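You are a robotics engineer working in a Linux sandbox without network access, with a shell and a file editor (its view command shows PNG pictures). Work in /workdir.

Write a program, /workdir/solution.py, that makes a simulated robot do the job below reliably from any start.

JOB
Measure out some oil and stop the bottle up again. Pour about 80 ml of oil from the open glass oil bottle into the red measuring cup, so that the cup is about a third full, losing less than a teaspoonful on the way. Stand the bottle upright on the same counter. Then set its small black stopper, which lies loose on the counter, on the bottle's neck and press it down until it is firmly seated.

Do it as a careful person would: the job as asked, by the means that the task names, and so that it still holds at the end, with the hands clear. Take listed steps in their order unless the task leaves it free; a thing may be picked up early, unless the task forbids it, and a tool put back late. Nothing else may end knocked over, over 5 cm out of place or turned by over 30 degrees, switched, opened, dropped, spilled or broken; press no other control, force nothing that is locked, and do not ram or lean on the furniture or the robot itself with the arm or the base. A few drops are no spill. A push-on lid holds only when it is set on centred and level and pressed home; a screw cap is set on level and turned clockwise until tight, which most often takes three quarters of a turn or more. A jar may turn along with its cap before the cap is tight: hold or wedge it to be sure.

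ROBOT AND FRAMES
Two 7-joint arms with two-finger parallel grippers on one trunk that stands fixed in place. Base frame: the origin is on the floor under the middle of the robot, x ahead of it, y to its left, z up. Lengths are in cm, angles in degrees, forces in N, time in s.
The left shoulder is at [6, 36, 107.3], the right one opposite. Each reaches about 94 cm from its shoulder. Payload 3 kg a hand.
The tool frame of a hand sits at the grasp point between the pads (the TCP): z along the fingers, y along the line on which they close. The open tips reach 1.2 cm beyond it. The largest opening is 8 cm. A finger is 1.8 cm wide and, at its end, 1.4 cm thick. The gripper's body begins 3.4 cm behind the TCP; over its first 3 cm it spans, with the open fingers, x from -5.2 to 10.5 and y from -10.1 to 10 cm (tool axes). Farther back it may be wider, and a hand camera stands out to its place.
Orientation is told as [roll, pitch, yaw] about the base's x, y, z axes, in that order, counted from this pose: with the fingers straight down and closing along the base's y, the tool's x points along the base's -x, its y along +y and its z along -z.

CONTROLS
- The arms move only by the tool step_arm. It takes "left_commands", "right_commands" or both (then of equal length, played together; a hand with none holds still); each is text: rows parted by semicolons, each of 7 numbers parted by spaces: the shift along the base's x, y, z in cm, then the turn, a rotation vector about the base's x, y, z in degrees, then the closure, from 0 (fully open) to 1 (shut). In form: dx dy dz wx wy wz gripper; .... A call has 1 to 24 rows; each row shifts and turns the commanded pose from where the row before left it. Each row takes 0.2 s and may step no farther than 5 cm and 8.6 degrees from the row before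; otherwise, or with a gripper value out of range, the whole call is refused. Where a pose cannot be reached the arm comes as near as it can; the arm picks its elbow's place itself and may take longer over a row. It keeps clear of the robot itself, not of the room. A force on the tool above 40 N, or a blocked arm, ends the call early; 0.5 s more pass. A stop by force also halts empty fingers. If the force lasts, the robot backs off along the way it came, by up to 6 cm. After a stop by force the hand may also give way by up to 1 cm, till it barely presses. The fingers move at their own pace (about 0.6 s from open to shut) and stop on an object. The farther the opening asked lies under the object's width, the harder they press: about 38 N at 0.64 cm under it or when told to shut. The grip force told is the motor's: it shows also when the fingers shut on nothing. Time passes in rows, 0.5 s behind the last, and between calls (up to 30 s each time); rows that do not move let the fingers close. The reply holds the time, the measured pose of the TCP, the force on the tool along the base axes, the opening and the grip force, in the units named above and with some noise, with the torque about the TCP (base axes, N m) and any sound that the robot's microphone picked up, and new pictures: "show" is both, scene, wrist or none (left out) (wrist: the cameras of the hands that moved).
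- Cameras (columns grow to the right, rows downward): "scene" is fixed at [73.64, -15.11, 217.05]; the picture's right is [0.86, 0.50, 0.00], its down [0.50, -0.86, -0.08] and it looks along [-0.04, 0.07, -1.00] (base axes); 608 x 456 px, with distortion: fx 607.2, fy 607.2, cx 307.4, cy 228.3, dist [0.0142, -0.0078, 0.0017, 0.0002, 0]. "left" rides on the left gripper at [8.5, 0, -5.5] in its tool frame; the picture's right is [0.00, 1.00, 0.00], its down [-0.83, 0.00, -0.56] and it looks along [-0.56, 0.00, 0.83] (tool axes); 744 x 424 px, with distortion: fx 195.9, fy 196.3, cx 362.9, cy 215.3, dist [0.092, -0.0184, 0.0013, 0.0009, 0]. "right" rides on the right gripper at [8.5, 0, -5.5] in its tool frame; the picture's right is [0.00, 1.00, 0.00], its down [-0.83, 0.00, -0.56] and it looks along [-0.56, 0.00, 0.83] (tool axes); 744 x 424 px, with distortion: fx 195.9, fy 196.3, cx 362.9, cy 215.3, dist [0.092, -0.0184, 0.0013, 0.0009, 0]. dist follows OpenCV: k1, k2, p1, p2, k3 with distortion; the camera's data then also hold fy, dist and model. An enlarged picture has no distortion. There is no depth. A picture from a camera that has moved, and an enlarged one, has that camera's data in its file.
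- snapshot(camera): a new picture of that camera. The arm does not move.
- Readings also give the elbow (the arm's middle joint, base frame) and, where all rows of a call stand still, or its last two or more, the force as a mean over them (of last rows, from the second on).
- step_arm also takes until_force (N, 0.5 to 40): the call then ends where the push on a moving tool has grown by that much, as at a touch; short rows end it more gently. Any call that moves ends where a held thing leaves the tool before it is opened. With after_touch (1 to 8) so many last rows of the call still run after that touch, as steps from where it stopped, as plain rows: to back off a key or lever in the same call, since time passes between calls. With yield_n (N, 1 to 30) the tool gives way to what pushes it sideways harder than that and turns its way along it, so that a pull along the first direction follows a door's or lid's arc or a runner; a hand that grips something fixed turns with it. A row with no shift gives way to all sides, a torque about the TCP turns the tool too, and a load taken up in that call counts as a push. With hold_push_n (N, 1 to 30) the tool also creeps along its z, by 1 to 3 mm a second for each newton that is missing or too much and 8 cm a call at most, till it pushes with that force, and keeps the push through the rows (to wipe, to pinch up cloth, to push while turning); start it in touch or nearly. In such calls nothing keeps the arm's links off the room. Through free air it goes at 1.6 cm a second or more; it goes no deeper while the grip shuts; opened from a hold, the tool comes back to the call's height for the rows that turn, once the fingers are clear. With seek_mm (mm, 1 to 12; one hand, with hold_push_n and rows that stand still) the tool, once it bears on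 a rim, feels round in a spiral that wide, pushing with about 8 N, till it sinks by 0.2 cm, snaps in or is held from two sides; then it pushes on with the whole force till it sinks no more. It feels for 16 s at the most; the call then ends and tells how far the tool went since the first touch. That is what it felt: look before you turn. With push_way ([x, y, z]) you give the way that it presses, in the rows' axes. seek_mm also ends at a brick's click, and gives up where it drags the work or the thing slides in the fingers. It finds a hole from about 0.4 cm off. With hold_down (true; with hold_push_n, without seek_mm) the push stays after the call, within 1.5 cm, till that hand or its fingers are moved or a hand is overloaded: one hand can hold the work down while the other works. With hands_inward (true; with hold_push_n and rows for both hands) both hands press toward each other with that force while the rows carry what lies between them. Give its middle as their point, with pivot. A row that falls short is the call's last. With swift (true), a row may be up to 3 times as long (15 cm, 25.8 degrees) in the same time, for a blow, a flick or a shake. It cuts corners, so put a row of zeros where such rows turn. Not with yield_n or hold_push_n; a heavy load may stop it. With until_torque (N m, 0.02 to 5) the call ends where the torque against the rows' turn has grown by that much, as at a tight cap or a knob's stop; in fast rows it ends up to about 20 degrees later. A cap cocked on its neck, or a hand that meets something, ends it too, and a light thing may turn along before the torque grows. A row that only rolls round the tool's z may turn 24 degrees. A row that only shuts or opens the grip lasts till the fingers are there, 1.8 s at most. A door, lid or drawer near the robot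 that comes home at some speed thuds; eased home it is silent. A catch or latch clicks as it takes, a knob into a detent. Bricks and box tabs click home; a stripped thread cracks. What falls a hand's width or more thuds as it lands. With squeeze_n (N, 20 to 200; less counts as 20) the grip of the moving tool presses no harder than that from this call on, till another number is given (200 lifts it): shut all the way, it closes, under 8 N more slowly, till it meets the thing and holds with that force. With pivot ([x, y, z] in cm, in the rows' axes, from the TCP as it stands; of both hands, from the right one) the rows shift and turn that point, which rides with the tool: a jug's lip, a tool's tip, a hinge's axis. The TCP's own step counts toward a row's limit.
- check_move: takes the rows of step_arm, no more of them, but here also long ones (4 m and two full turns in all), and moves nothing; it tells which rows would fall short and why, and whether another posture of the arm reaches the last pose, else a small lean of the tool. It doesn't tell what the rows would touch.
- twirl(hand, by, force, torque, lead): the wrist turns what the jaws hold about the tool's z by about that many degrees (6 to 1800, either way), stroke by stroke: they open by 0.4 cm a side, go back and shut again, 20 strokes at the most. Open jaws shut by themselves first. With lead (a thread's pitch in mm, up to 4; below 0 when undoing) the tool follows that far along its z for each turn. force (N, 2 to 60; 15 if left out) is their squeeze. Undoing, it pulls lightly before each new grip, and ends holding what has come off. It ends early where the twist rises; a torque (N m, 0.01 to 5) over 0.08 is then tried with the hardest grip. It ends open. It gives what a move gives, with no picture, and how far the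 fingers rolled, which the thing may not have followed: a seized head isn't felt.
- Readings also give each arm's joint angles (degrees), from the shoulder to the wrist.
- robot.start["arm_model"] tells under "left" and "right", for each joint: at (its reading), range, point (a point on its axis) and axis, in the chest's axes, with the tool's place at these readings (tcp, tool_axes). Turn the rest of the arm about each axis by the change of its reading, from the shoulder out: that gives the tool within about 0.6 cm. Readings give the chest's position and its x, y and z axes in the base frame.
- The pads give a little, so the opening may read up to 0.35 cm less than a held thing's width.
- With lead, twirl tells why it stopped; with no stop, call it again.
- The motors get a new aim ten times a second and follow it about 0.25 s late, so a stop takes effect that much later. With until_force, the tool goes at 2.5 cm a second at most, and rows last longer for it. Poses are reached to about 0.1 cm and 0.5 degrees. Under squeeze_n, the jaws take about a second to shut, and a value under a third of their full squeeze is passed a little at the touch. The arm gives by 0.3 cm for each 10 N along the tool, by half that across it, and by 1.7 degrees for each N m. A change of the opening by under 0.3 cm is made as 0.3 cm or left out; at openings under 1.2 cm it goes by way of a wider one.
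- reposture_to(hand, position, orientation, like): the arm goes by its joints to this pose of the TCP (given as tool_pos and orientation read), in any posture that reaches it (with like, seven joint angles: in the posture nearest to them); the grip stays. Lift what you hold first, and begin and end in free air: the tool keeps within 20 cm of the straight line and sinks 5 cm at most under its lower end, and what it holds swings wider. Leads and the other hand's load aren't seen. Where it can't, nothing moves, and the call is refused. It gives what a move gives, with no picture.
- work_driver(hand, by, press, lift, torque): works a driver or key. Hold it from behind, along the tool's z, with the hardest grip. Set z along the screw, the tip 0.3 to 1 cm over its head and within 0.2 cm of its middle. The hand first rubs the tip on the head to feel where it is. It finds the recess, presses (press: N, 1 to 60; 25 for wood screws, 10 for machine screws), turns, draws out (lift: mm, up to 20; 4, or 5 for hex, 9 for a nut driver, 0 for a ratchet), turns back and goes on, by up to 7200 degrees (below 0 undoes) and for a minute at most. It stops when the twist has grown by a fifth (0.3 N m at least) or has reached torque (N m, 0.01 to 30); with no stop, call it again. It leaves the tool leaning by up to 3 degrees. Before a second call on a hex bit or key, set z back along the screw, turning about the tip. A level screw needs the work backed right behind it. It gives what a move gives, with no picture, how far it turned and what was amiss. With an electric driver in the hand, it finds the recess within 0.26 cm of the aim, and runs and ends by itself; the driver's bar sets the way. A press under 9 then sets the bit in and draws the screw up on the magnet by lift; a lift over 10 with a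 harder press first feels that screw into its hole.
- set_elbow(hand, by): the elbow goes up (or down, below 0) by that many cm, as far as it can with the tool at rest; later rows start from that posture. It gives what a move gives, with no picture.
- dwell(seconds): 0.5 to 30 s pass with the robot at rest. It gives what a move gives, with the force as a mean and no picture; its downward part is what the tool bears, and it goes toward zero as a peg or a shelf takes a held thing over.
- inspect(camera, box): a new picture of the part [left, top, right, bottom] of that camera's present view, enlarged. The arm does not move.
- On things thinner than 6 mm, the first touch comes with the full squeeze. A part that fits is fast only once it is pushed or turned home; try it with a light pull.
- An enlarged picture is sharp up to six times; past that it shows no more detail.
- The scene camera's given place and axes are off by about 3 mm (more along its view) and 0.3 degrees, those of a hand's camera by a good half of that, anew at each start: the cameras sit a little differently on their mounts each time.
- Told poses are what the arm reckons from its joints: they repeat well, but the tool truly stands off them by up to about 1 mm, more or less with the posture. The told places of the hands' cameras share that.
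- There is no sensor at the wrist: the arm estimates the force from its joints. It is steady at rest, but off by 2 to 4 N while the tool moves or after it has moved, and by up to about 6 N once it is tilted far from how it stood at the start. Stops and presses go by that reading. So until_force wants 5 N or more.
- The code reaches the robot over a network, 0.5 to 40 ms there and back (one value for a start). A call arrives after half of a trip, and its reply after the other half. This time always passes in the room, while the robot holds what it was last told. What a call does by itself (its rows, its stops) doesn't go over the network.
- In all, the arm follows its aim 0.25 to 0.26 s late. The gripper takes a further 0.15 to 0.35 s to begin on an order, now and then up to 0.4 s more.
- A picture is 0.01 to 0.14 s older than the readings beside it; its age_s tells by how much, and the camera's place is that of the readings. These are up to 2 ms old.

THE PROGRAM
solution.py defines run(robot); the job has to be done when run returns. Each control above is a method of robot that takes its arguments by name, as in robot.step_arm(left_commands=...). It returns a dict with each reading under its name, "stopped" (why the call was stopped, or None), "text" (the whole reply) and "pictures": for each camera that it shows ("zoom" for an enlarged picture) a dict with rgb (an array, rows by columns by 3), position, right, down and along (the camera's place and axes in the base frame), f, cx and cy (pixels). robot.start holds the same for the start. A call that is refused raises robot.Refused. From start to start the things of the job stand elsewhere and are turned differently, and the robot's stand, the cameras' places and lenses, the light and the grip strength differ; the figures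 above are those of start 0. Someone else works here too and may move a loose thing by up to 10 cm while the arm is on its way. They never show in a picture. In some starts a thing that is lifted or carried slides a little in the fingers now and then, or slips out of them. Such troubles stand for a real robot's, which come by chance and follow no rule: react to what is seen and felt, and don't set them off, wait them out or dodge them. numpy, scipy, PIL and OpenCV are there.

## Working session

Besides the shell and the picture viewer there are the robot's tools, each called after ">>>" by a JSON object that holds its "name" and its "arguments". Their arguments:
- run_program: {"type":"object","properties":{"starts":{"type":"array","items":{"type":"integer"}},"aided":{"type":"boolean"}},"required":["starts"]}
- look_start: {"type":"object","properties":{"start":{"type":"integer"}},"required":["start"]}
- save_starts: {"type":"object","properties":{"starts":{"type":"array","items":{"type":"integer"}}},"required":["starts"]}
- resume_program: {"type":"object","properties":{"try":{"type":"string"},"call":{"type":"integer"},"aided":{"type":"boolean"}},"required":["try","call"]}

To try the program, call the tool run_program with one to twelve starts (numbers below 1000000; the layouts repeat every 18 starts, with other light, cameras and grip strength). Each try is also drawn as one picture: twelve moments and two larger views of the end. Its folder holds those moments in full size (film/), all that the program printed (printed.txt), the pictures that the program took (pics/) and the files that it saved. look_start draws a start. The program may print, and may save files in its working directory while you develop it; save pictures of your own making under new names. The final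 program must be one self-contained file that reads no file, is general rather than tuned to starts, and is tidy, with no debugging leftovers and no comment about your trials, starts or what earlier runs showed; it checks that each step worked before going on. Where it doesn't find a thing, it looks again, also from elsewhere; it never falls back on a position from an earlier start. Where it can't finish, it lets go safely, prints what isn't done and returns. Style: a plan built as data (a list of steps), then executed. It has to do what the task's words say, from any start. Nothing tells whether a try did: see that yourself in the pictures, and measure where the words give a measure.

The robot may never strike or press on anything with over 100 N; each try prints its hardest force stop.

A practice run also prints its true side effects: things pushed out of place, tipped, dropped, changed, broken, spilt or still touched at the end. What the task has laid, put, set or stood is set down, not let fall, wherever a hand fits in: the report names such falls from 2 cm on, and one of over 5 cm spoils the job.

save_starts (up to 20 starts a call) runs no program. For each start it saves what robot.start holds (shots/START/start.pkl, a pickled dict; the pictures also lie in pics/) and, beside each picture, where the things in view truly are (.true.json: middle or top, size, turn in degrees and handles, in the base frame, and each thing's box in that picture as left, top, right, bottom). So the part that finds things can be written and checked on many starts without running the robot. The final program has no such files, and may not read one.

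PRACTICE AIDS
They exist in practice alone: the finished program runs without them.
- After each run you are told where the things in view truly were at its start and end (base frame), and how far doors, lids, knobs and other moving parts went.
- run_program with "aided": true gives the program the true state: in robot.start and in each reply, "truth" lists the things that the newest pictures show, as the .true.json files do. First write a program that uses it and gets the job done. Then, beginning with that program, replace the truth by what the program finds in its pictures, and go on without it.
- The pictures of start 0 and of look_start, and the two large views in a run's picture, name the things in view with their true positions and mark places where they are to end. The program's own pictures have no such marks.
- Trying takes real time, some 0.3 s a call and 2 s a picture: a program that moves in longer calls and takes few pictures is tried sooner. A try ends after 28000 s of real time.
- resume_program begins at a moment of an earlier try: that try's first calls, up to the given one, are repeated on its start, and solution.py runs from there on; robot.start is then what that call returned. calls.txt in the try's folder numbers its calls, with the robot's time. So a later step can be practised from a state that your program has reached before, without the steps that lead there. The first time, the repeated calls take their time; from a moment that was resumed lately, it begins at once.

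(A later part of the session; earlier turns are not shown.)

```bash
cd /workdir; ls; wc -l final.py; cat final.py | sed -n 1,330p
```

```text
__pycache__
dev
final.py
k1.py
k2.py
k3.py
kin.py
mont.py
pics
rep.py
runs
shots
show.py
solution.py
start0
t1.py
t10.py
t2.py
t3.py
t4.py
t5.py
t6.py
t7.py
t8.py
t9.py
v
905 final.py
"""Pour 80 ml of oil into the red measuring cup, stand the bottle up and press its stopper home.

The right hand does the work. The left hand's camera watches the oil rise in the cup and, later,
the stopper over the neck. Lengths are in cm and angles in degrees; a thing's foot is the middle
of its underside, and a profile lists the (radius, height) rings of a round thing.
"""
from collections import namedtuple

import cv2
import numpy as np
from scipy.ndimage import gaussian_filter, gaussian_filter1d, map_coordinates
from scipy.spatial.transform import Rotation

UP = np.array([0.0, 0.0, 1.0])
FLAT = np.array([1.0, 1.0, 0.0])

# ---------------------------------------------------------------------------------------------
# The things


def is_red(r, g, b):
    return r > 2.2 * np.maximum(g, b) + 0.04


def is_olive(r, g, b):
    return (b < 0.72 * g - 0.02) & (r > 0.75 * g) & (r < 1.3 * g) & (g < 0.85)


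def is_black(r, g, b):
    return np.maximum(np.maximum(r, g), b) < 0.45


# `colour` holds within `core` of the point `middle` above the foot, and fails at `halo` from it.
# `tone` mixes red, green and blue into a value that falls at the thing's outline.
Thing = namedtuple('Thing', 'name profile colour middle core halo tone')
CUP = Thing('measuring cup', [(4.15, 0), (4.5, 5)], is_red, 3.5, 3.2, 6.3, (1, -1, 0))
BOTTLE = Thing('oil bottle', [(2.7, 0), (2.7, 13.3), (2.2, 14.9), (1.1, 16.1), (1.1, 18.5)],
               is_olive, 3.5, 1.4, 4.6, None)
STOPPER = Thing('stopper', [(1.2, 0), (1.28, 0.25), (1.28, 1.72), (0.9, 2.2)],
                is_black, 1.1, 0.8, 2.3, (-1 / 3, -1 / 3, -1 / 3))

BOTTLE_BORE = [(2.4, 0.3), (2.4, 13.2), (1.9, 14.8), (0.8, 16.1), (0.8, 18.5)]
SHOULDER, MOUTH = 14.9, 18.5
CUP_ML_PER_CM = 51.5
CUP_ZERO = 0.35             # where the oil's edge would lie on the cup's wall with nothing in it

# ---------------------------------------------------------------------------------------------
# How the hands work

Posture = namedtuple('Posture', 'position orientation joints')
BOTTLE_YAW = -5             # the way that the level hand points while it handles the bottle
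LEVEL_POSTURE = Posture((50, -22, 127), (180, 90, BOTTLE_YAW), (30, -30, -5, 145, -130, 40, -45))
DOWN_POSTURE = Posture((50, -20, 130), (0, -15, 20), (20, -15, 0, 105, 0, 75, 0))
RIGHT_SHOULDER = np.array([6.0, -36.0, 107.3])
PRESS_REACH = 77            # farthest from the shoulder that the hand can press straight down
LOOK_REACH = 78             # farthest ahead that the left camera gets while it looks across

# Places of the left camera (position, yaw, pitch) from which to look for a thing.
PARKED = ((60, 38, 126), -70, 20)
VANTAGES = [((56, 22, 130), -35, 10), ((74, 26, 126), -85, 15), ((56, 34, 128), -20, 10)]

# Halts on the way to the bottle: the gap left, how far off it may be seen, the least quality of
# that sighting, and the share of the difference that is believed.
APPROACH = [(16, 2.5, 0.33, 1.0), (9, 1.2, 0.3, 0.7), (5.5, 0.8, 0.25, 0.5), (0, 0.8, 0.12, 0.0)]

BOTTLE_GRIP = 9.0           # height of the fingers on the bottle
STOPPER_GRIP = 1.85         # height of the TCP on the stopper
STOPPER_PITCH = 15          # lean of the hand that holds the stopper
POUR_YAW = 60               # the way that the bottle is tipped
POUR_HAND_YAW = 22          # the way that the hand points before it tips the bottle
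SAFE_TILT = 50              # even a brimful bottle keeps its oil up to this tilt
UNSETTLED = 6.0             # millilitres that show in the cup only once the stream has ended
RUN_ON = 0.6                # seconds' worth of flow that still arrive while the bottle is tipped back


class Trouble(Exception):
    """A step has failed, and doing it again would not help."""


class Slipped(Trouble):
    """The thing in hand has left the fingers, or has slid so far that it must be taken anew."""


# ---------------------------------------------------------------------------------------------
# Geometry


def unit(vector):
    return vector / np.linalg.norm(vector, axis=-1, keepdims=True)


def heading(yaw):
    angle = np.radians(yaw)
    return np.stack([np.cos(angle), np.sin(angle), np.zeros_like(angle)], -1)


def bearing(vector):
    return np.degrees(np.arctan2(vector[1], vector[0]))


def apart(a, b):
    """Distance between two places, seen from above."""
    return np.linalg.norm((a - b) * FLAT, axis=-1)


def turn(axis, degrees):
    return Rotation.from_rotvec(unit(axis) * np.radians(degrees)).as_matrix()


def tool_axes(roll, pitch, yaw):
    return Rotation.from_euler('xyz', [roll, pitch, yaw], degrees=True).as_matrix() @ np.diag([-1.0, 1, -1])


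def level_hand(yaw):
    """Fingers level and pointing along `yaw`, with the camera on top."""
    return tool_axes(180, 90, yaw)


def down_hand(yaw, pitch=STOPPER_PITCH):
    """Fingers down and leaning toward `yaw` by `pitch`."""
    return tool_axes(0, -pitch, yaw)


def rings(profile):
    around = heading(np.arange(0, 360, 5.0))
    return np.concatenate([radius * around + height * UP for radius, height in profile])


def grid(*ranges):
    return np.stack(np.meshgrid(*ranges, indexing='ij'), -1)


def spill_tilt(oil_height):
    """The tilt at which oil that stands this high in the bottle reaches the lip."""
    radii, heights = np.transpose(BOTTLE_BORE)
    z, x = np.meshgrid(np.arange(heights[0], MOUTH, 0.1), np.arange(-2.35, 2.4, 0.1))
    chord = np.sqrt(np.maximum(np.interp(z, heights, radii) ** 2 - x ** 2, 0))
    for tilt in range(SAFE_TILT, 110):
        under_lip = (z - MOUTH) * np.cos(np.radians(tilt)) < (x - radii[-1]) * np.sin(np.radians(tilt))
        if chord[under_lip].sum() < chord[z < oil_height].sum():
            break
    return tilt


def pour_pose(cup, tilt):
    """The bottle's foot and the turn of a hand square on it that put its lip low over the cup at this tilt."""
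    way, angle = heading(POUR_YAW), np.radians(tilt)
    tipped = turn(np.cross(UP, way), tilt)
    lip_height = max(8.5, 6.0 + MOUTH * np.cos(angle) + 1.6 * np.sin(angle))
    lip = cup - 0.5 * way + lip_height * UP
    return lip - tipped @ (MOUTH * UP + 1.1 * way), tipped @ level_hand(POUR_HAND_YAW)


# ---------------------------------------------------------------------------------------------
# Seeing


class View:
    """A picture, balanced so that pale surfaces read 1, with the camera that took it."""

    def __init__(self, picture):
        self.position = np.array(picture['position'], float)
        self.axes = np.array([picture['right'], picture['down'], picture['along']], float)
        self.focal = np.array([picture['f'], picture.get('fy', picture['f'])], float)
        self.centre = np.array([picture['cx'], picture['cy']], float)
        self.distortion = picture.get('dist', np.zeros(5))
        rgb = np.asarray(picture['rgb'], np.float32)
        top = rgb.max(2)
        pale = (rgb.min(2) >= 0.7 * top) & (top > 0.6 * np.percentile(top, 95))
        self.rgb = rgb / (np.median(rgb[pale], axis=0) if pale.any() else top.max() + 1)

    def project(self, points):
        x, y, z = np.moveaxis((points - self.position) @ self.axes.T, -1, 0)
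        z = np.maximum(z, 0.1 * np.hypot(x, y) + 1e-6)
        x, y = x / z, y / z
        k1, k2, p1, p2, k3 = self.distortion
        r = np.minimum(x * x + y * y, 4.0)
        gain = 1 + r * (k1 + r * (k2 + r * k3)) + 2 * (p1 * y + p2 * x)
        return np.stack([x * gain + p2 * r, y * gain + p1 * r], -1) * self.focal + self.centre

    def pixels_per_cm(self, point):
        return self.focal[0] / max(1.0, (point - self.position) @ self.axes[2])

    def ahead(self, point):
        """The level direction from the camera to a point."""
        return unit((point - self.position) * FLAT)

    def across(self, point):
        return np.cross(UP, self.ahead(point))


def sample(image, pixels):
    return map_coordinates(image, [pixels[..., 1], pixels[..., 0]], order=1, cval=np.nan)


def likely_places(views, thing, heights):
    """Up to three places on the counter where most views show a patch of the thing's colour and size."""
    spacing = thing.core / 2.2
    feet = grid(np.arange(45, 110, spacing), np.arange(-50, 50, spacing), heights).reshape(-1, 3)
    middles = feet + thing.middle * UP
    circle = heading(np.arange(0, 360, 30.0))
    halo = circle[circle[:, 1] < 0.6] if thing is BOTTLE else circle
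    spots = np.concatenate([np.zeros((1, 3)), thing.core * circle[::2], thing.halo * halo])
    votes = np.zeros(len(feet))
    for view in views:
        mask = cv2.blur(thing.colour(*np.moveaxis(view.rgb, -1, 0)).astype(np.float32), (2, 2))
        sight = unit(middles - view.position)[:, None]
        sideways = unit(np.cross(sight, UP) + 1e-9)
        points = middles[:, None] + spots[:, :1] * sideways + spots[:, 1:2] * np.cross(sideways, sight)
        shown = sample(mask, view.project(points))
        votes += np.nan_to_num(shown[:, :7].mean(1) - shown[:, 7:].mean(1))
    places = []
    while len(places) < 3 and votes.max() > 1.0:
        places.append(feet[votes.argmax()])
        votes[apart(feet, places[-1]) < 4] = 0
    return places


def outline(view, points):
    """Evenly spaced points on the outline of a convex body, and their outward normals in the picture."""
    pixels = view.project(points)
    hull = cv2.convexHull(pixels.astype(np.float32), returnPoints=False)[:, 0]
    hull = np.append(hull, hull[0])
    sides = np.diff(pixels[hull], axis=0)
    run = np.append(0, np.cumsum(np.linalg.norm(sides, axis=1)))
    at = (np.arange(120) + 0.5) / 120 * run[-1]
    rim = np.stack([np.interp(at, run, points[hull, k]) for k in range(3)], -1)
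    return rim, unit(sides[np.searchsorted(run, at) - 1])[:, ::-1] * [1, -1]


def nearest_edges(tone, pixels, normals, reach):
    """Along each normal: the offset in pixels of the best falling edge within reach, and its height."""
    offsets = np.arange(-np.ceil(reach) - 4, np.ceil(reach) + 4.1, 0.5)
    lines = pixels[:, None] + offsets[:, None] * normals[:, None]
    tangents = normals[:, None, ::-1] * [-1, 1]
    values = np.mean([sample(tone, lines + k * tangents) for k in (-1, 0, 1)], axis=0)
    fall = np.nan_to_num(-8 * gaussian_filter1d(values, 2.0, axis=1, order=1))
    best = 8 + np.argmax((fall * np.exp(-0.5 * (offsets / reach) ** 2))[:, 8:-8], axis=1)
    before, peak, after = (fall[np.arange(len(best)), best + k] for k in (-1, 0, 1))
    fraction = np.clip(0.5 * (after - before) / np.maximum(2 * peak - before - after, 1e-6), -1, 1)
    return offsets[best] + 0.5 * fraction, peak


Fit = namedtuple('Fit', 'foot axes quality')
SQUARE_GRIP = Fit(np.array([-BOTTLE_GRIP, 0, 0]), np.eye(3), 1.0)


def best_fit(fits):
    return max(fits, key=lambda fit: fit.quality)


def fit_outline(view, thing, foot, ways=np.eye(3), hinge=None, below=np.inf, reach=1.0):
    """Slide an opaque thing along `ways`, and lean it about `hinge`, until its outline meets the picture's.

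    Only the outline lower than `below` counts. The quality is the share of it that was found.
    """
    tone, body, axes = view.rgb @ np.array(thing.tone), rings(thing.profile), np.eye(3)
    for width in np.geomspace(reach, 0.1, 10):
        rim, normals = outline(view, foot + body @ axes.T)
        counted = (rim - foot) @ axes[:, 2] < below
        if not counted.any():
            return Fit(foot, axes, 0.0)
        rim, normals = rim[counted], normals[counted]
        pixels, scale = view.project(rim), view.pixels_per_cm(foot + thing.middle * UP)
        offset, height = nearest_edges(tone, pixels, normals, max(2.0, width * scale))
        moves = list(ways) + ([] if hinge is None else [np.cross(hinge, rim - foot)])
        slope = np.stack([100 * ((view.project(rim + 0.01 * move) - pixels) * normals).sum(1) for move in moves], -1)
        change, damping = np.zeros(len(moves)), 1e-3 * scale ** 2 * np.eye(len(moves))
        for _ in range(4):
            misfit = (offset - slope @ change) / max(0.5, 0.3 * width * scale)
            weighted = slope.T * np.clip(height / 0.24, 0, 1) ** 2 / (1 + misfit ** 2)
            change = np.linalg.solve(weighted @ slope + damping, weighted @ offset)
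        change /= max(1.0, np.linalg.norm(change) / 2)
        foot = foot + change[:len(ways)] @ np.asarray(ways)
        if hinge is not None:
            axes = turn(hinge, np.degrees(change[-1])) @ axes
    found = (height > 0.12) & (np.abs(offset - slope @ change) < max(1.0, 0.06 * scale))
    return Fit(foot, axes, found.mean())


def line_match(view, points, directions, blur=1.0):
    """For each point: how well a faint edge or thin line runs through it in its direction."""
    grey = np.log(view.rgb.mean(2) + 0.1)
    pixels = view.project(points)
    dx, dy, dxx, dxy, dyy = (sample(gaussian_filter(grey, blur, order=order), pixels) * blur ** sum(order)
                             for order in ((0, 1), (1, 0), (0, 2), (1, 1), (2, 0)))
    u, v = np.moveaxis(unit(view.project(points + 0.01 * directions) - pixels + 1e-9), -1, 0)
    across = np.hypot(dx * v - dy * u, 1.4 * (dxx * v * v - 2 * dxy * u * v + dyy * u * u))
    along = np.hypot(dx * u + dy * v, 1.4 * (dxx * u * u + 2 * dxy * u * v + dyy * v * v))
    return np.nan_to_num((across - along) / (across + along + 0.03))


def glass_match(view, feet, axis, blur, lowest=0.0):
    """For each foot and axis of the bottle: how well the contours of both its sides meet the picture's."""
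    walls = [np.linspace((r0, z0, (r1 - r0) / (z1 - z0)), (r1, z1, (r1 - r0) / (z1 - z0)), int(3 * (z1 - z0)) + 2)[1:-1]
             for profile in (BOTTLE.profile, BOTTLE_BORE) for (r0, z0), (r1, z1) in zip(profile, profile[1:])]
    radius, height, slope = np.concatenate([wall[wall[:, 1] > lowest] for wall in walls]).T[..., None, None]
    eye = view.position - feet
    eye_height = (eye * axis).sum(-1, keepdims=True)
    level = eye - eye_height * axis
    cosine = (radius + slope * (eye_height - height)) / np.linalg.norm(level, axis=-1, keepdims=True)
    sine = np.sqrt(1 - np.minimum(cosine ** 2, 1))
    out = cosine * unit(level) + np.multiply.outer([-1, 1], sine * np.cross(axis, unit(level)))
    match = line_match(view, feet + radius * out + height * axis, slope * out + axis, blur).min(0)
    shows = np.abs(cosine[..., 0]) < 0.9
    return (match * shows).sum(0) / (shows.sum(0) + 1)


def fit_bottle(view, guess, sideways=1.5, deep=0.0, high=0.0):
    """Shift the upright bottle, by up to so much each way, until its contours meet the picture's."""
    foot, blur = guess, max(1.0, 0.06 * view.pixels_per_cm(guess + BOTTLE_GRIP * UP))
    for width, limit, spacing in ((sideways, np.inf, 0.08), (0.15, 0.4, 0.015)):
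        others = (np.unique(np.linspace(-1, 1, 15) * min(span, limit)) for span in (deep, high))
        steps = grid(np.arange(-width, width, spacing), *others).reshape(-1, 3)
        feet = foot + steps @ np.array([view.across(foot), view.ahead(foot), UP])
        match = glass_match(view, feet, UP, blur)
        foot = feet[match.argmax()]
    in_range = abs((foot - guess) @ view.ahead(guess)) < deep + 0.3
    return Fit(foot, np.eye(3), match.max() if in_range else 0.0)


def fit_held_bottle(view, position, axes, grip):
    """How the bottle, held at about this height, sits in the frame of the hand that takes the picture."""
    def pose(shoulder, side, depth, lean):
        axis = np.stack([np.cos(lean), np.zeros_like(lean), np.sin(lean)], -1)
        return np.stack([shoulder, side, depth + shoulder * np.tan(lean)], -1) - SHOULDER * axis, axis

    best = np.array([SHOULDER - grip, 0, 0, 0])
    for spans, counts, blur, lowest in (((1.2, 0.35, 1.0, 0.2), (11, 13, 11, 5), 2.0, 9),
                                        ((0.4, 0.06, 0.45, 0.09), (7, 5, 9, 9), 1.4, 5),
```

```bash
cd /workdir; sed -n 330,640p final.py
```

```text
                                        ((0.4, 0.06, 0.45, 0.09), (7, 5, 9, 9), 1.4, 5),
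                                        ((0.1, 0.03, 0.15, 0.03), (5, 5, 5, 5), 1.0, 5)):
        trials = best + grid(*(np.linspace(-span, span, count) for span, count in zip(spans, counts))).reshape(-1, 4)
        foot, axis = pose(*trials.T)
        unlikely = 0.03 * trials[:, 2] ** 2 + 1.5 * trials[:, 3] ** 2
        match = glass_match(view, position + foot @ axes.T, axis @ axes.T, blur, lowest) - unlikely
        best = trials[match.argmax()]
    return Fit(pose(*best)[0] * [1, 0, 1], turn(np.array([0, 1, 0]), -np.degrees(best[3])), match.max())


def oil_in_bottle(view, foot):
    """How high the oil stands in the bottle, by the ring of its meniscus."""
    ring, heights = rings([(BOTTLE_BORE[0][0], 0)]), np.arange(2.0, 15.0, 0.04)
    return heights[line_match(view, foot + ring + heights[:, None, None] * UP, np.cross(UP, ring)).mean(1).argmax()]


def oil_in_cup(view, foot):
    """Millilitres in the cup, by the height at which grey oil gives way to pure red on the far wall."""
    heights = np.arange(0.0, 4.4, 0.01)
    around = heading(bearing(view.ahead(foot)) + np.arange(-50.0, 51.0))
    wall = foot + (4.0 + 0.05 * heights[:, None, None]) * around + heights[:, None, None] * UP
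    greyness = np.median(np.nan_to_num(sample(view.rgb[..., 1:].mean(2), view.project(wall))), axis=1)
    fall = -10 * gaussian_filter1d(greyness, 4, order=1)
    return max(0.0, CUP_ML_PER_CM * (heights[fall.argmax()] - CUP_ZERO)) if fall.max() > 0.035 else 0.0


def room_on_counter(view, bottle):
    """Places round the bottle, and how far the counter is bare about each once the bottle is gone."""
    spacing = 0.25
    places = bottle + grid(np.arange(-30, 14, spacing), np.arange(-16, 16, spacing), [0.0])[:, :, 0]
    pixels = view.project(places)
    grey = np.log(np.nan_to_num(sample(view.rgb.mean(2), pixels)) + 0.1)
    plain = (np.hypot(*np.gradient(gaussian_filter(grey, 0.8))) < 0.05) & (grey > np.log(0.6))
    covered = np.zeros(view.rgb.shape[:2], np.uint8)
    shape = view.project(bottle + rings([(3.7, -0.5), (3.7, MOUTH)]))
    cv2.fillConvexPoly(covered, cv2.convexHull(shape.astype(np.int32)), 1)
    bare = plain | ((sample(covered.astype(float), pixels) > 0.5) & (apart(places, bottle) < 11))
    room = cv2.distanceTransform(np.pad(bare, 1).astype(np.uint8), cv2.DIST_L2, 5)[1:-1, 1:-1] * spacing
    return places.reshape(-1, 3), room.ravel()


# ---------------------------------------------------------------------------------------------
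# Moving


class Arm:
    """One arm with its gripper and its camera."""

    def __init__(self, robot, side):
        self.robot, self.side = robot, side
        self.holding = self.held_width = None
        self.note(robot.start)
        self.closure = float(np.clip(1 - self.opening / 8, 0, 1))
        self.lens, self.lens_pose = View(robot.start['pictures'][side]), (self.position, self.axes)

    def note(self, reply):
        self.position = np.array(reply[self.side + '_tool_pos'], float)
        self.axes = tool_axes(*reply[self.side + '_orientation'])
        self.opening, self.clock = reply[self.side + '_opening'], reply['clock']
        if self.holding and self.opening < self.held_width - 0.5:
            thing, self.held_width = self.holding, self.opening
            if self.opening < 1.4:
                self.holding = None
            raise Slipped(f'the {thing.name} slipped out of the grip')

    def play(self, steps, **options):
        """Run steps of (shift, rotation vector); returns the reply of the last call that was made."""
        for first in range(0, len(steps), 24):
            rows = (' '.join(f'{value:.3f}' for value in (*step, self.closure)) for step in steps[first:first + 24])
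            reply = self.robot.step_arm(show='none', **{self.side + '_commands': '; '.join(rows)}, **options)
            self.note(reply)
            if reply['stopped']:
                break
        return reply

    def steps_through(self, poses, cm, degrees):
        position, axes, steps = self.position, self.axes, []
        for next_position, next_axes in poses:
            shift = next_position - position
            twist = np.degrees(Rotation.from_matrix(next_axes @ axes.T).as_rotvec())
            count = int(max(np.linalg.norm(shift) / cm, np.linalg.norm(twist) / degrees)) + 1
            steps += [np.append(shift, twist) / count] * count
            position, axes = next_position, next_axes
        return steps

    def follow(self, poses, cm=3.0, degrees=6.0, within=0.5):
        """Go through the poses in free air and make sure of the last one."""
        for path in (poses, poses[-1:], poses[-1:]):
            stopped = self.play(self.steps_through(path, cm, degrees))['stopped']
            if stopped:
                raise (Slipped if 'left the tool' in stopped else Trouble)(f'the {self.side} arm was {stopped}')
            if np.linalg.norm(poses[-1][0] - self.position) < within:
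                return
        raise Trouble(f'the {self.side} arm cannot reach {np.round(poses[-1][0])}')

    def move(self, position, axes=None, **pace):
        self.follow([(np.asarray(position, float), self.axes if axes is None else axes)], **pace)

    def lower(self, depth, force):
        """Go straight down until the hand pushes with this force; returns the reply."""
        return self.play(self.steps_through([(self.position - depth * UP, self.axes)], 0.2, 1.0), until_force=force)

    def take_posture(self, posture):
        self.note(self.robot.reposture_to(hand=self.side, position=list(posture.position),
                                          orientation=list(posture.orientation), like=list(posture.joints)))

    def open_to(self, opening):
        self.closure = 1 - opening / 8
        self.play([np.zeros(6)] * 3)

    def grasp(self, thing):
        """Shut the fingers; tells whether they have closed on something as wide as the thing."""
        self.open_to(0)
        if abs(self.opening - 2 * thing.profile[1][0] + 0.1) < 0.35:
            self.holding, self.held_width = thing, self.opening
        return self.holding is not None

    def release(self, opening):
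        """Let go by degrees, so that neither finger drags the thing along."""
        width, self.holding = self.opening, None
        for gap in (0.3, 0.6, 1.1):
            self.open_to(width + gap)
        self.open_to(opening)

    def look_from(self, place, yaw, pitch):
        """Bring the camera to this place, or as near to it as the arm gets."""
        position, axes = self.lens_pose
        mount = axes.T @ (self.lens.position - position)
        self.move(place - down_hand(yaw, pitch) @ mount, down_hand(yaw, pitch), cm=4.0, degrees=8.0, within=np.inf)

    def snapshot(self):
        return View(self.robot.snapshot(camera=self.side)['pictures'][self.side])

    def zoom(self, foot, radius, height):
        """An enlarged view of the upright cylinder that stands on `foot`."""
        position, axes = self.lens_pose
        points = (foot + rings([(radius, 0), (radius, height)]) - self.position) @ self.axes @ axes.T + position
        pixels, size = self.lens.project(points), np.array(self.lens.rgb.shape[1::-1])
        low = np.clip(pixels.min(0) - 6, 0, size - 40)
        high = np.clip(pixels.max(0) + 6, low + 40, size)
        return View(self.robot.inspect(camera=self.side, box=[int(v) for v in (*low, *high)])['pictures']['zoom'])


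# ---------------------------------------------------------------------------------------------
# The job


class Job:
    """The steps of the job, and what they have found out so far."""

    def __init__(self, robot):
        self.robot = robot
        self.left, self.right = Arm(robot, 'left'), Arm(robot, 'right')
        self.counter = None                                 # the height of its top
        self.cup = self.bottle = self.stopper = None        # their feet on the counter
        self.spot = None                                    # where the bottle is to stand
        self.oil_height = None                              # in the bottle, when it was taken
        self.tilt = 0                                       # of the bottle in hand
        self.grip = SQUARE_GRIP                             # how the bottle sits in the tool's frame
        self.stopper_in_hand = None                         # its foot in the tool's frame

    # Finding

    def survey(self, vantage):
        """The views of all three cameras; the left one may go to a vantage for it, and then out of the way."""
        if vantage:
            if not self.right.holding:
                self.withdraw()
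            self.left.look_from(*vantage)
        scene = View(self.robot.snapshot(camera='scene')['pictures']['scene'])
        views = [scene, self.left.snapshot(), self.right.snapshot()]
        if vantage:
            self.left.look_from(*PARKED)
        return views

    def search(self, thing, confirm):
        """Find a thing's foot: `confirm` takes a close look at a likely place and returns the foot or None."""
        heights = np.arange(70.0, 112.0, 2.0) if self.counter is None else [self.counter]
        for vantage in [None] + VANTAGES:
            for place in likely_places(self.survey(vantage), thing, heights):
                foot = confirm(place)
                if foot is not None:
                    return foot
        raise Trouble(f'the {thing.name} was not found')

    def look_into_cup(self, place):
        self.left.look_from(np.minimum(place + [-3, 20, 24], [LOOK_REACH, np.inf, np.inf]), -82, 22)

    def watch_cup(self, place):
        self.look_into_cup(place)
        view = self.left.zoom(place, 7.5, 6)
        fit = fit_outline(view, CUP, fit_outline(view, CUP, place, reach=2.0).foot)
        return fit.foot if fit.quality > 0.5 else None

    def see_bottle(self, arm, place):
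        """The bottle's foot, if this arm's camera shows it standing upright near this place."""
        fit = fit_bottle(arm.zoom(place, 5.2, MOUTH + 1), place, 2.5)
        return fit.foot if fit.quality > 0.15 else None

    def face_bottle(self, place):
        """Point the level right hand at the place from afar, so that no finger hides it, and look."""
        x, _, z = LEVEL_POSTURE.position
        y = place[1] + (x - place[0]) * np.tan(np.radians(BOTTLE_YAW))
        self.right.move([x, np.clip(y, -45, 5), z], level_hand(BOTTLE_YAW), within=6.0)
        return self.see_bottle(self.right, place)

    def see_stopper(self, place, reach=1.5):
        """The stopper's foot, if the right camera shows it standing on the counter near this place."""
        view = self.right.zoom(place, 2 + reach, 3)
        fit = fit_outline(view, STOPPER, fit_outline(view, STOPPER, place, np.eye(3)[:2], reach=reach).foot, reach=0.3)
        if fit.quality < 0.65 or abs(fit.foot[2] - self.counter) > 1.5:
            return None
        height = (fit.foot[2] + self.counter) / 2
        return fit_outline(view, STOPPER, fit.foot * FLAT + height * UP, np.eye(3)[:2], reach=0.5).foot

    def find_cup(self):
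        self.cup = self.search(CUP, self.watch_cup)
        self.counter = self.counter or self.cup[2]

    # The bottle

    def take_bottle(self):
        self.right.open_to(8)
        self.withdraw()
        self.right.take_posture(LEVEL_POSTURE)
        for _ in range(4):
            self.bottle = self.search(BOTTLE, self.face_bottle)
            self.spot = self.choose_spot()
            if self.reach_round_bottle() and self.right.grasp(BOTTLE):
                self.right.move(self.right.position + 8 * UP, cm=1.5)
                self.check_grip(2.0)
                return
            self.right.open_to(8)
            self.withdraw()
        raise Trouble('the oil bottle could not be grasped')

    def check_grip(self, leeway):
        """Note how the bottle sits in the fingers; it must not have slid by more than the leeway."""
        view, hand = self.right.snapshot(), (self.right.position, self.right.axes)
        fit = best_fit(fit_held_bottle(view, *hand, BOTTLE_GRIP + slide) for slide in (0.4, 3.0))
        if fit.quality < 0.2:
            raise Slipped('the oil bottle is not seen between the fingers')
        self.grip = fit
        if np.linalg.norm(fit.foot + BOTTLE_GRIP * fit.axes[:, 0]) > leeway:
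            raise Slipped('the oil bottle has slid in the fingers')

    def holding_bottle(self, foot, axes):
        """The hand's pose that brings the held bottle to this foot, turned as a hand square on it would be."""
        axes = axes @ self.grip.axes.T
        return foot - axes @ self.grip.foot, axes

    def choose_spot(self):
        """A roomy place near the bottle's own, close enough for the hand to press the stopper down."""
        places, room = room_on_counter(self.right.zoom(self.bottle - [8, 0, 0], 24, 0), self.bottle)
        reach = apart(places, RIGHT_SHOULDER)
        no_nearer_than_needed = (places[:, 0] >= self.bottle[0]) | (reach > PRESS_REACH - 3)
        fit_for_it = (room > 3.5) & (reach <= PRESS_REACH) & no_nearer_than_needed
        cost = apart(places, self.bottle) + 3 * np.maximum(6.5 - room, 0)
        return places[fit_for_it][cost[fit_for_it].argmin()] if fit_for_it.any() else self.bottle

    def reach_round_bottle(self):
        """Close in on the bottle, looking at each stage; tells whether it has stayed where it was."""
        for gap, leeway, quality, trust in APPROACH:
            self.right.move(self.bottle - gap * heading(BOTTLE_YAW) + BOTTLE_GRIP * UP, level_hand(BOTTLE_YAW),
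                            cm=3.0 if gap > 9 else 2.0)
            view = self.right.zoom(self.bottle, 2.7 + leeway, MOUTH + 1)
            fit = fit_bottle(view, self.bottle, leeway, leeway)
            if fit.quality < quality:
                return False
            fit = fit_bottle(view, fit.foot, 0.1, 0.7, 0.7)
            self.bottle = self.bottle + trust * (fit.foot - self.bottle)
            if gap > 6:
                self.oil_height = oil_in_bottle(view, fit.foot)
        self.counter = self.spot[2] = self.bottle[2]
        return True

    def tip_to(self, tilt):
        """Tip the bottle further or back, keeping its lip over the cup."""
        tilts = np.linspace(self.tilt, tilt, int(abs(tilt - self.tilt) / 8) + 2)[1:]
        poses = [self.holding_bottle(*pour_pose(self.cup, t)) for t in tilts]
        pace = 4.0 if tilt > self.tilt else 7.0
        self.tilt = tilt
        self.right.follow(poses, cm=2.5, degrees=pace)

    def read_cup(self):
        """Millilitres in the cup, or None if it is no longer where it was."""
        view = self.left.zoom(self.cup, 6, 5)
        fit = fit_outline(view, CUP, self.cup, reach=0.5)
        return oil_in_cup(view, fit.foot) if fit.quality > 0.45 and apart(fit.foot, self.cup) < 1 else None

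    def measure_cup(self):
        """Millilitres in the cup, which is looked for anew if it has been moved."""
        for _ in range(3):
            amount = self.read_cup()
            if amount is not None:
                return amount
            if self.tilt:
                self.right_bottle()
            self.find_cup()
        raise Trouble('the measuring cup cannot be kept in view')

    def bring_to_cup(self):
        """Hold the bottle over the cup, tipped too little to pour."""
        if not self.tilt:
            self.right.move(np.minimum(self.right.position, [self.cup[0] - 5, np.inf, np.inf]), cm=2.0)
        self.tilt = SAFE_TILT
        self.right.move(*self.holding_bottle(*pour_pose(self.cup, SAFE_TILT)), cm=2.0, degrees=4.0)
        self.check_grip(3.0)

    def pour(self, millilitres):
        self.look_into_cup(self.cup)
```

```bash
cd /workdir; sed -n 640,920p final.py
```

```text
        self.look_into_cup(self.cup)
        for _ in range(6):
            poured = self.measure_cup()
            if poured > millilitres - UNSETTLED - 1:
                print(f'The cup holds {poured:.0f} ml of oil.')
                if poured > millilitres + 12:
                    print('That is more than was asked for.')
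                return
            self.bring_to_cup()
            if self.read_cup() is not None:
                self.let_run(millilitres)
                self.tip_to(SAFE_TILT)
                self.robot.dwell(seconds=1.5)
        raise Trouble('the cup could not be filled to the measure')

    def let_run(self, millilitres):
        """Tip the bottle on, ever more gently, until the cup is about to hold the measure or is moved."""
        tilt, times, amounts = np.clip(spill_tilt(self.oil_height) - 2, SAFE_TILT, 82), [], []
        while tilt < 108:
            self.tip_to(tilt)
            times.append(self.right.clock)
            amounts.append(self.read_cup())
            if amounts[-1] is None:
                return
            flow = max(0.0, np.polyfit(times[-4:], amounts[-4:], 1)[0]) if len(times) > 1 else 0.0
            missing = millilitres - UNSETTLED - amounts[-1]
            if missing < RUN_ON * flow:
                return
            wanted = np.clip(missing / 7, 1.6, 5.0)
            tilt += np.clip(0.06 * wanted + 0.12 * (wanted - flow), -0.3, 0.6)
        raise Trouble('there is too little oil in the bottle')

    def right_bottle(self):
        """Turn the bottle upright and hold it over its place."""
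        if self.tilt > SAFE_TILT:
            self.tip_to(SAFE_TILT)
        self.right.move(*self.holding_bottle(self.spot + 8 * UP, level_hand(BOTTLE_YAW)), cm=2.0, degrees=4.0)
        self.tilt = 0

    def set_bottle_down(self):
        """Lower the upright bottle until the counter bears it, and let go."""
        depth = self.right.position[2] - (self.counter + BOTTLE_GRIP - 1.5)
        if not self.right.lower(depth, force=6)['stopped']:
            raise Trouble('the bottle did not meet the counter')
        self.right.release(8)
        self.right.move(self.right.position - 8 * heading(BOTTLE_YAW), cm=2.0)

    def stand_bottle(self):
        self.right_bottle()
        self.check_grip(4.0)
        self.right.move(*self.holding_bottle(self.spot + 2 * UP, level_hand(BOTTLE_YAW)), cm=1.5)
        self.set_bottle_down()
        self.right.move(self.spot - 16 * heading(BOTTLE_YAW) + BOTTLE_GRIP * UP, level_hand(BOTTLE_YAW), cm=2.0)
        fit = fit_bottle(self.right.zoom(self.spot, 4.7, MOUTH + 1), self.spot, 2.0, 2.0)
        self.bottle = fit.foot
        if fit.quality < 0.3:
            self.withdraw()
            self.bottle = self.search(BOTTLE, self.face_bottle)

    # The stopper

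    def take_stopper(self):
        self.left.look_from(*PARKED)
        self.withdraw()
        self.right.take_posture(DOWN_POSTURE)
        for _ in range(4):
            self.right.open_to(5)
            self.stopper = self.search(STOPPER, self.hover_over_stopper)
            if self.reach_round_stopper() and self.right.grasp(STOPPER):
                self.stopper_in_hand = self.right.axes.T @ (self.stopper - self.right.position) * [1, 0, 1]
                self.rise_from_stopper()
                return
            self.right.open_to(5)
            self.rise_from_stopper()
        raise Trouble('the stopper could not be grasped')

    def stopper_axes(self, stopper):
        """The hand's turn that keeps it best clear of the bottle and the cup while it takes the stopper."""
        def clearance(yaw, foot, radius, width):
            x, y, _ = turn(UP, -yaw) @ (foot - stopper)
            return np.hypot(max(-10.5 - x, x - 5.2, 0), max(abs(y) - width, 0)) - radius

        def merit(yaw):
            room = min(clearance(yaw, self.bottle, 2.7, 10.1), clearance(yaw, self.cup, 4.5, 7), 3)
            return room - abs(yaw - 15) / 200

        return down_hand(max(range(-60, 61, 5), key=merit))

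    def high_over(self, stopper):
        """A place higher than the bottle, drawn back from it and toward the robot where the arm needs that."""
        back = unit(unit((RIGHT_SHOULDER - stopper) * FLAT) + unit((stopper - self.bottle) * FLAT))
        return stopper + np.clip(apart(stopper, RIGHT_SHOULDER) - 69, 0, 10) * back + (MOUTH + 5.5) * UP

    def rise_from_stopper(self):
        path = (self.stopper + 9 * UP, self.high_over(self.stopper))
        self.right.follow([(place, self.right.axes) for place in path], cm=2.0, within=2.5)

    def hover_over_stopper(self, place):
        if apart(place, RIGHT_SHOULDER) > PRESS_REACH + 8 or apart(place, self.cup) < 4.5:
            return None
        self.right.move(self.high_over(place), self.stopper_axes(place), within=4.0)
        return self.see_stopper(place)

    def reach_round_stopper(self):
        """Come down on the stopper, looking at each stage; tells whether the fingers stand round it."""
        axes = self.stopper_axes(self.stopper)
        for height in (12, 5.5):
            self.right.move(self.stopper + height * UP, axes, within=0.5 if height < 10 else 3.0)
            foot = self.see_stopper(self.stopper, 1.0)
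            if foot is None:
                return False
            self.stopper = foot
        self.right.move(self.stopper + 4.5 * UP, axes, within=0.15)
        self.right.lower(4.5 - STOPPER_GRIP, force=8)
        return self.right.position[2] < self.stopper[2] + STOPPER_GRIP + 0.4

    def see_stopper_over_neck(self):
        """The shift that centres the held stopper over the neck and its lean, or None if one is not seen.

        Each camera compares the two within one picture, so the errors of its own place drop out.
        """
        directions, offsets, lean = [], [], 0.0
        for arm in (self.left, self.right):
            view = arm.zoom(self.bottle, 4.2, MOUTH + 4)
            across, foot = view.across(self.bottle), self.right.position + self.right.axes @ self.stopper_in_hand
            bottle = fit_bottle(view, self.bottle)
            hinge, below = (view.ahead(foot), 1.3) if arm is self.left else (None, 0.3)
            stopper = best_fit(fit_outline(view, STOPPER, foot + 0.6 * aside, [across, UP], hinge, below, 0.5)
                               for aside in (0, across, -across, UP, -UP))
            if bottle.quality < (0.15 if arm is self.left else 0.22) or stopper.quality < 0.55:
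                return None
            self.bottle = bottle.foot
            directions.append(across[:2])
            offsets.append((bottle.foot - stopper.foot) @ across)
            if arm is self.left:
                self.stopper_in_hand = self.right.axes.T @ (stopper.foot - self.right.position) * [1, 0, 1]
                lean = np.degrees(np.arcsin(np.cross(stopper.axes[:, 2], UP) @ self.right.axes[:, 1]))
        return np.append(np.linalg.solve(directions, offsets), 0), lean

    def hold_stopper(self, foot, axes, **pace):
        self.right.move(foot - axes @ self.stopper_in_hand, axes, **pace)

    def centre_stopper(self):
        """Bring the stopper level and centred, just above the neck."""
        for _ in range(3):
            yaw = bearing(self.bottle - RIGHT_SHOULDER)
            self.right.move(self.bottle + (MOUTH + 5) * UP, down_hand(yaw))
            self.left.look_from(self.bottle + 26 * heading(yaw + 90) + 20 * UP, yaw - 90, 35)
            self.hold_stopper(self.bottle + (MOUTH + 1.8) * UP, down_hand(yaw))
            if self.trim_stopper():
                return
            self.right.move(self.right.position + [-12, 0, 8])
            self.bottle = self.search(BOTTLE, lambda place: self.see_bottle(self.left, place))
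        raise Trouble('the stopper could not be centred over the neck')

    def trim_stopper(self):
        """Correct the stopper's place and lean by eye; tells whether that has settled."""
        for _ in range(7):
            seen = self.see_stopper_over_neck()
            if seen is None:
                return False
            shift, lean = seen
            foot = self.right.position + self.right.axes @ self.stopper_in_hand
            drop = self.bottle[2] + MOUTH + 0.8 - foot[2]
            if np.linalg.norm(shift) < 0.07 and abs(drop) < 0.3:
                return True
            levelled = turn(self.right.axes[:, 1], lean if abs(lean) > 2 else 0) @ self.right.axes
            self.hold_stopper(foot + shift + drop * UP, levelled, cm=1.0)
        return np.linalg.norm(shift) < 0.15

    def press_stopper(self, force):
        """Press until the stopper snaps home; after a miss, lift it and try a hair's breadth aside."""
        for aside in [np.zeros(3)] * 2 + list(0.13 * heading(np.arange(0, 360, 90.0))):
            above = self.right.position
            if aside.any():
                self.right.move(above + aside, within=0.15)
            if 'snap' in str(self.right.lower(3.0, force).get('heard')):
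                return
            self.right.move(above, cm=0.5)
            if not self.trim_stopper():
                self.centre_stopper()
        self.right.lower(3.0, force)
        self.let_go_of_stopper()
        raise Trouble('the stopper sits on the neck but has not snapped home')

    def let_go_of_stopper(self):
        self.right.release(5)
        self.right.move(self.right.position + 8 * UP, cm=1.5)

    def check_stopper(self):
        view = self.left.zoom(self.bottle, 4.2, MOUTH + 4)
        bottle = fit_bottle(view, self.bottle)
        seat = bottle.foot + MOUTH * UP
        stopper = fit_outline(view, STOPPER, seat, [view.across(seat), UP], view.ahead(seat), reach=0.6)
        self.left.look_from(*PARKED)
        self.withdraw()
        if bottle.quality < 0.15 or stopper.quality < 0.5 or apart(stopper.foot, seat) > 0.3:
            raise Trouble('the stopper is not seen on the neck of the upright bottle')

    # Getting clear

    def withdraw(self):
        """Draw the right hand back the way its fingers point, and on to its place in front of the robot."""
        home, position = np.array(LEVEL_POSTURE.position, float), self.right.position
        back = position - self.right.axes[:, 2] * (8 if position[2] < 115 else 0)
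        over = np.array([min(back[0], 55), home[1], max(back[2], 112)])
        self.right.follow([(place, self.right.axes) for place in (back, over, home)], within=3.0)

    def put_stopper_back(self):
        axes = self.stopper_axes(self.stopper)
        if apart(self.right.position, self.stopper) > 1:
            self.right.move(self.right.position + 3 * UP, within=3.0)
            self.right.move(self.high_over(self.stopper), axes, within=4.0)
        self.right.follow([(self.stopper + height * UP, axes) for height in (9, 4.5)])
        self.right.lower(4.0, force=6)
        self.right.release(5)
        self.rise_from_stopper()

    def get_clear(self):
        """Set down whatever is in hand and withdraw; tells whether that has worked."""
        try:
            if self.right.holding is BOTTLE:
                if self.tilt:
                    self.right_bottle()
                self.set_bottle_down()
            elif self.right.holding is STOPPER:
                self.put_stopper_back()
            self.tilt, self.grip = 0, SQUARE_GRIP
            self.withdraw()
        except (Trouble, self.robot.Refused) as trouble:
            print(f'Could not get clear: {trouble}.')
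            return False
        return True


# A step's `retake` names the step to go back to if the thing in hand slips out during it.
Step = namedtuple('Step', 'name action arguments retake')
PLAN = [
    Step('find the measuring cup', Job.find_cup, {}, None),
    Step('take the oil bottle', Job.take_bottle, {}, 'take the oil bottle'),
    Step('pour 80 ml of oil into the cup', Job.pour, {'millilitres': 80}, 'take the oil bottle'),
    Step('stand the bottle upright', Job.stand_bottle, {}, 'take the oil bottle'),
    Step('take the stopper', Job.take_stopper, {}, 'take the stopper'),
    Step('set the stopper on the neck', Job.centre_stopper, {}, 'take the stopper'),
    Step('press the stopper home', Job.press_stopper, {'force': 22}, 'take the stopper'),
    Step('let go of the stopper', Job.let_go_of_stopper, {}, None),
    Step('see that the bottle stands stopped up', Job.check_stopper, {}, None),
]


def run(robot):
    job, names = Job(robot), [step.name for step in PLAN]
    index = slips = 0
    while index < len(PLAN):
        step = PLAN[index]
        try:
            step.action(job, **step.arguments)
            index += 1
        except (Trouble, robot.Refused) as trouble:
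            print(f'Could not {step.name}: {trouble}.')
            if job.get_clear() and isinstance(trouble, Slipped) and step.retake and slips < 4:
                index, slips = names.index(step.retake), slips + 1
            else:
                print('Not done: ' + '; '.join(names[index:]) + '.')
                return
    print('The oil is measured out and the bottle is stopped up.')
```

```bash
cd /workdir; ls runs | tail -30; cat runs/017_start2037/printed.txt | tail -20; tail -50 runs/017_start2037/trace.txt | cut -c1-260
```

```text
013_start2021
013_start2022
013_start2023
014_start2013
014_start2024
014_start2025
015_start2013
015_start2018
015_start2023
015_start2026
015_start2027
015_start2028
015_start2029
015_start2030
015_start2031
015_start2032
015_start2033
015_start2034
016_start2001
016_start2007
016_start2018
016_start2023
016_start2027
017_start2035
017_start2036
017_start2037
017_start2038
017_start2039
017_start2040
017_start2041
scenario giveupS+vantage1
The cup holds 81 ml of oil.
Could not press the stopper home: injected.
Could not get clear: the right arm cannot reach [68.  1. 96.].
Not done: press the stopper home; let go of the stopper; see that the bottle stands stopped up.
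    135 86.2 right [71.9, -7.45, 100.48] 5.56 F [0.2, -3.1, -1.7]  
    136 87.3 right [71.91, -7.46, 100.48] 5.87 F [0.4, -3.3, -2.0]  
    137 88.6 right [71.91, -7.46, 100.48] 6.35 F [0.1, -3.2, -1.9]  
    138 90.1 right [71.91, -7.46, 100.48] 7.96 F [0.4, -3.2, -1.9]  
    139 91.4 right [63.93, -6.85, 100.48] 7.96 F [-0.5, -3.8, -1.6]  
    140 92.7 right [56.04, -6.07, 100.42] 7.96 F [1.1, -3.7, -2.0]  
   fit_bottle [70] (array([71.97, -7.43, 91.4 ]), 0.48)
STEP take the stopper
    142 93.9 left [63.34, 28.76, 123.64] 7.99 F [0.4, -1.2, 0.9]  
    143 97.6 right [49.91, -22.07, 126.96] 7.96 F [-0.9, -4.1, -3.0]  
    144 101.4 right [50.03, -19.96, 130.01] 7.96 F [-0.2, -1.1, -1.1]  
    145 102.9 right [50.03, -19.94, 130.01] 4.97 F [-0.3, -1.8, -1.3]  
    149 104.3 right [49.97, -22.08, 127.02] 4.97 F [0.7, -0.2, 0.3]  
    150 105.8 left [63.61, 16.64, 126.07] 7.99 F [0.7, -2.3, 0.2]  
    154 107.4 left [63.37, 28.74, 123.62] 7.99 F [-0.5, -2.5, 0.1]  
   likely_places [76] [array([68.27,  1.27, 91.4 ]), array([93.  , 15.82, 91.4 ]), array([99.91,  7.09, 91.4 ])]
    155 110.4 right [64.85, 2.37, 115.35] 4.97 F [0.1, 0.8, -0.3]  
   see_stopper [77] [68.45  0.82 91.46]
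    157 112.0 right [68.52, 0.7, 103.44] 4.97 F [0.0, -0.6, 0.5]  
   see_stopper [78] [68.33  0.74 91.55]
    159 113.1 right [68.36, 0.88, 97.13] 4.97 F [0.1, -0.5, -0.5]  
   see_stopper [79] [68.28  0.75 91.49]
    161 113.9 right [68.22, 0.7, 95.91] 4.97 F [-1.0, -1.6, -0.1]  
    162 117.2 right [68.32, 0.7, 93.22] 4.97 F [-0.2, -0.2, 0.2]  
   reach_round_stopper [79] True
      truth oil bottle stopper [68.1, 0.9, 92.7] 3
    163 118.7 right [68.33, 0.7, 93.21] 2.47 F [-0.3, -0.3, 0.2]  
      truth oil bottle stopper [64.8, 1.9, 114.9] 2
    164 121.6 right [65.06, 1.7, 115.51] 2.45 F [-0.1, -1.4, -1.0]  
STEP set the stopper on the neck
      truth oil bottle stopper [71.6, -7.4, 113.9] 1
    165 124.3 right [71.9, -7.4, 114.92] 2.41 F [0.6, -1.1, -0.7]  
    166 126.2 left [65.71, 7.16, 111.73] 7.99 F [0.0, -0.7, 1.7]  
      truth oil bottle stopper [71.8, -7.5, 112.4] 1
    167 126.9 right [72.11, -7.42, 113.51] 2.41 F [0.5, -0.4, -0.5]  
   fit_bottle [80] (array([71.74, -7.53, 91.4 ]), 0.36)
   fit_bottle [81] (array([71.79, -7.63, 91.4 ]), 0.45)
   see_stopper_over_neck [81] (array([0.07, 0.03, 0.  ]), np.float64(-0.5839768805333797))
      truth oil bottle stopper [71.9, -7.4, 111.8] 1
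    170 127.8 right [72.14, -7.38, 112.87] 2.41 F [0.5, -1.0, 0.5]  
   fit_bottle [82] (array([71.79, -7.63, 91.4 ]), 0.36)
   fit_bottle [83] (array([71.77, -7.59, 91.4 ]), 0.47)
   see_stopper_over_neck [83] (array([-0.02, -0.  ,  0.  ]), np.float64(-0.9877316658496426))
      truth oil bottle stopper [71.9, -7.4, 114.8] 1
    173 129.0 right [72.2, -7.39, 115.91] 2.41 F [0.3, -1.8, -1.8]  
      truth oil bottle stopper [65.9, 0.5, 114.3] 2
    174 133.8 right [66.17, 0.31, 115.59] 2.39 F [4.9, -17.4, 4.1]  
    175 134.5 right [66.18, 0.31, 115.55] 2.39 F [4.6, -16.9, 4.6]  
    176 135.2 right [66.18, 0.31, 115.55] 2.39 F [4.6, -17.0, 4.6]  
    177 135.9 right [66.18, 0.31, 115.55] 2.39 F [4.5, -17.0, 4.6]  
```

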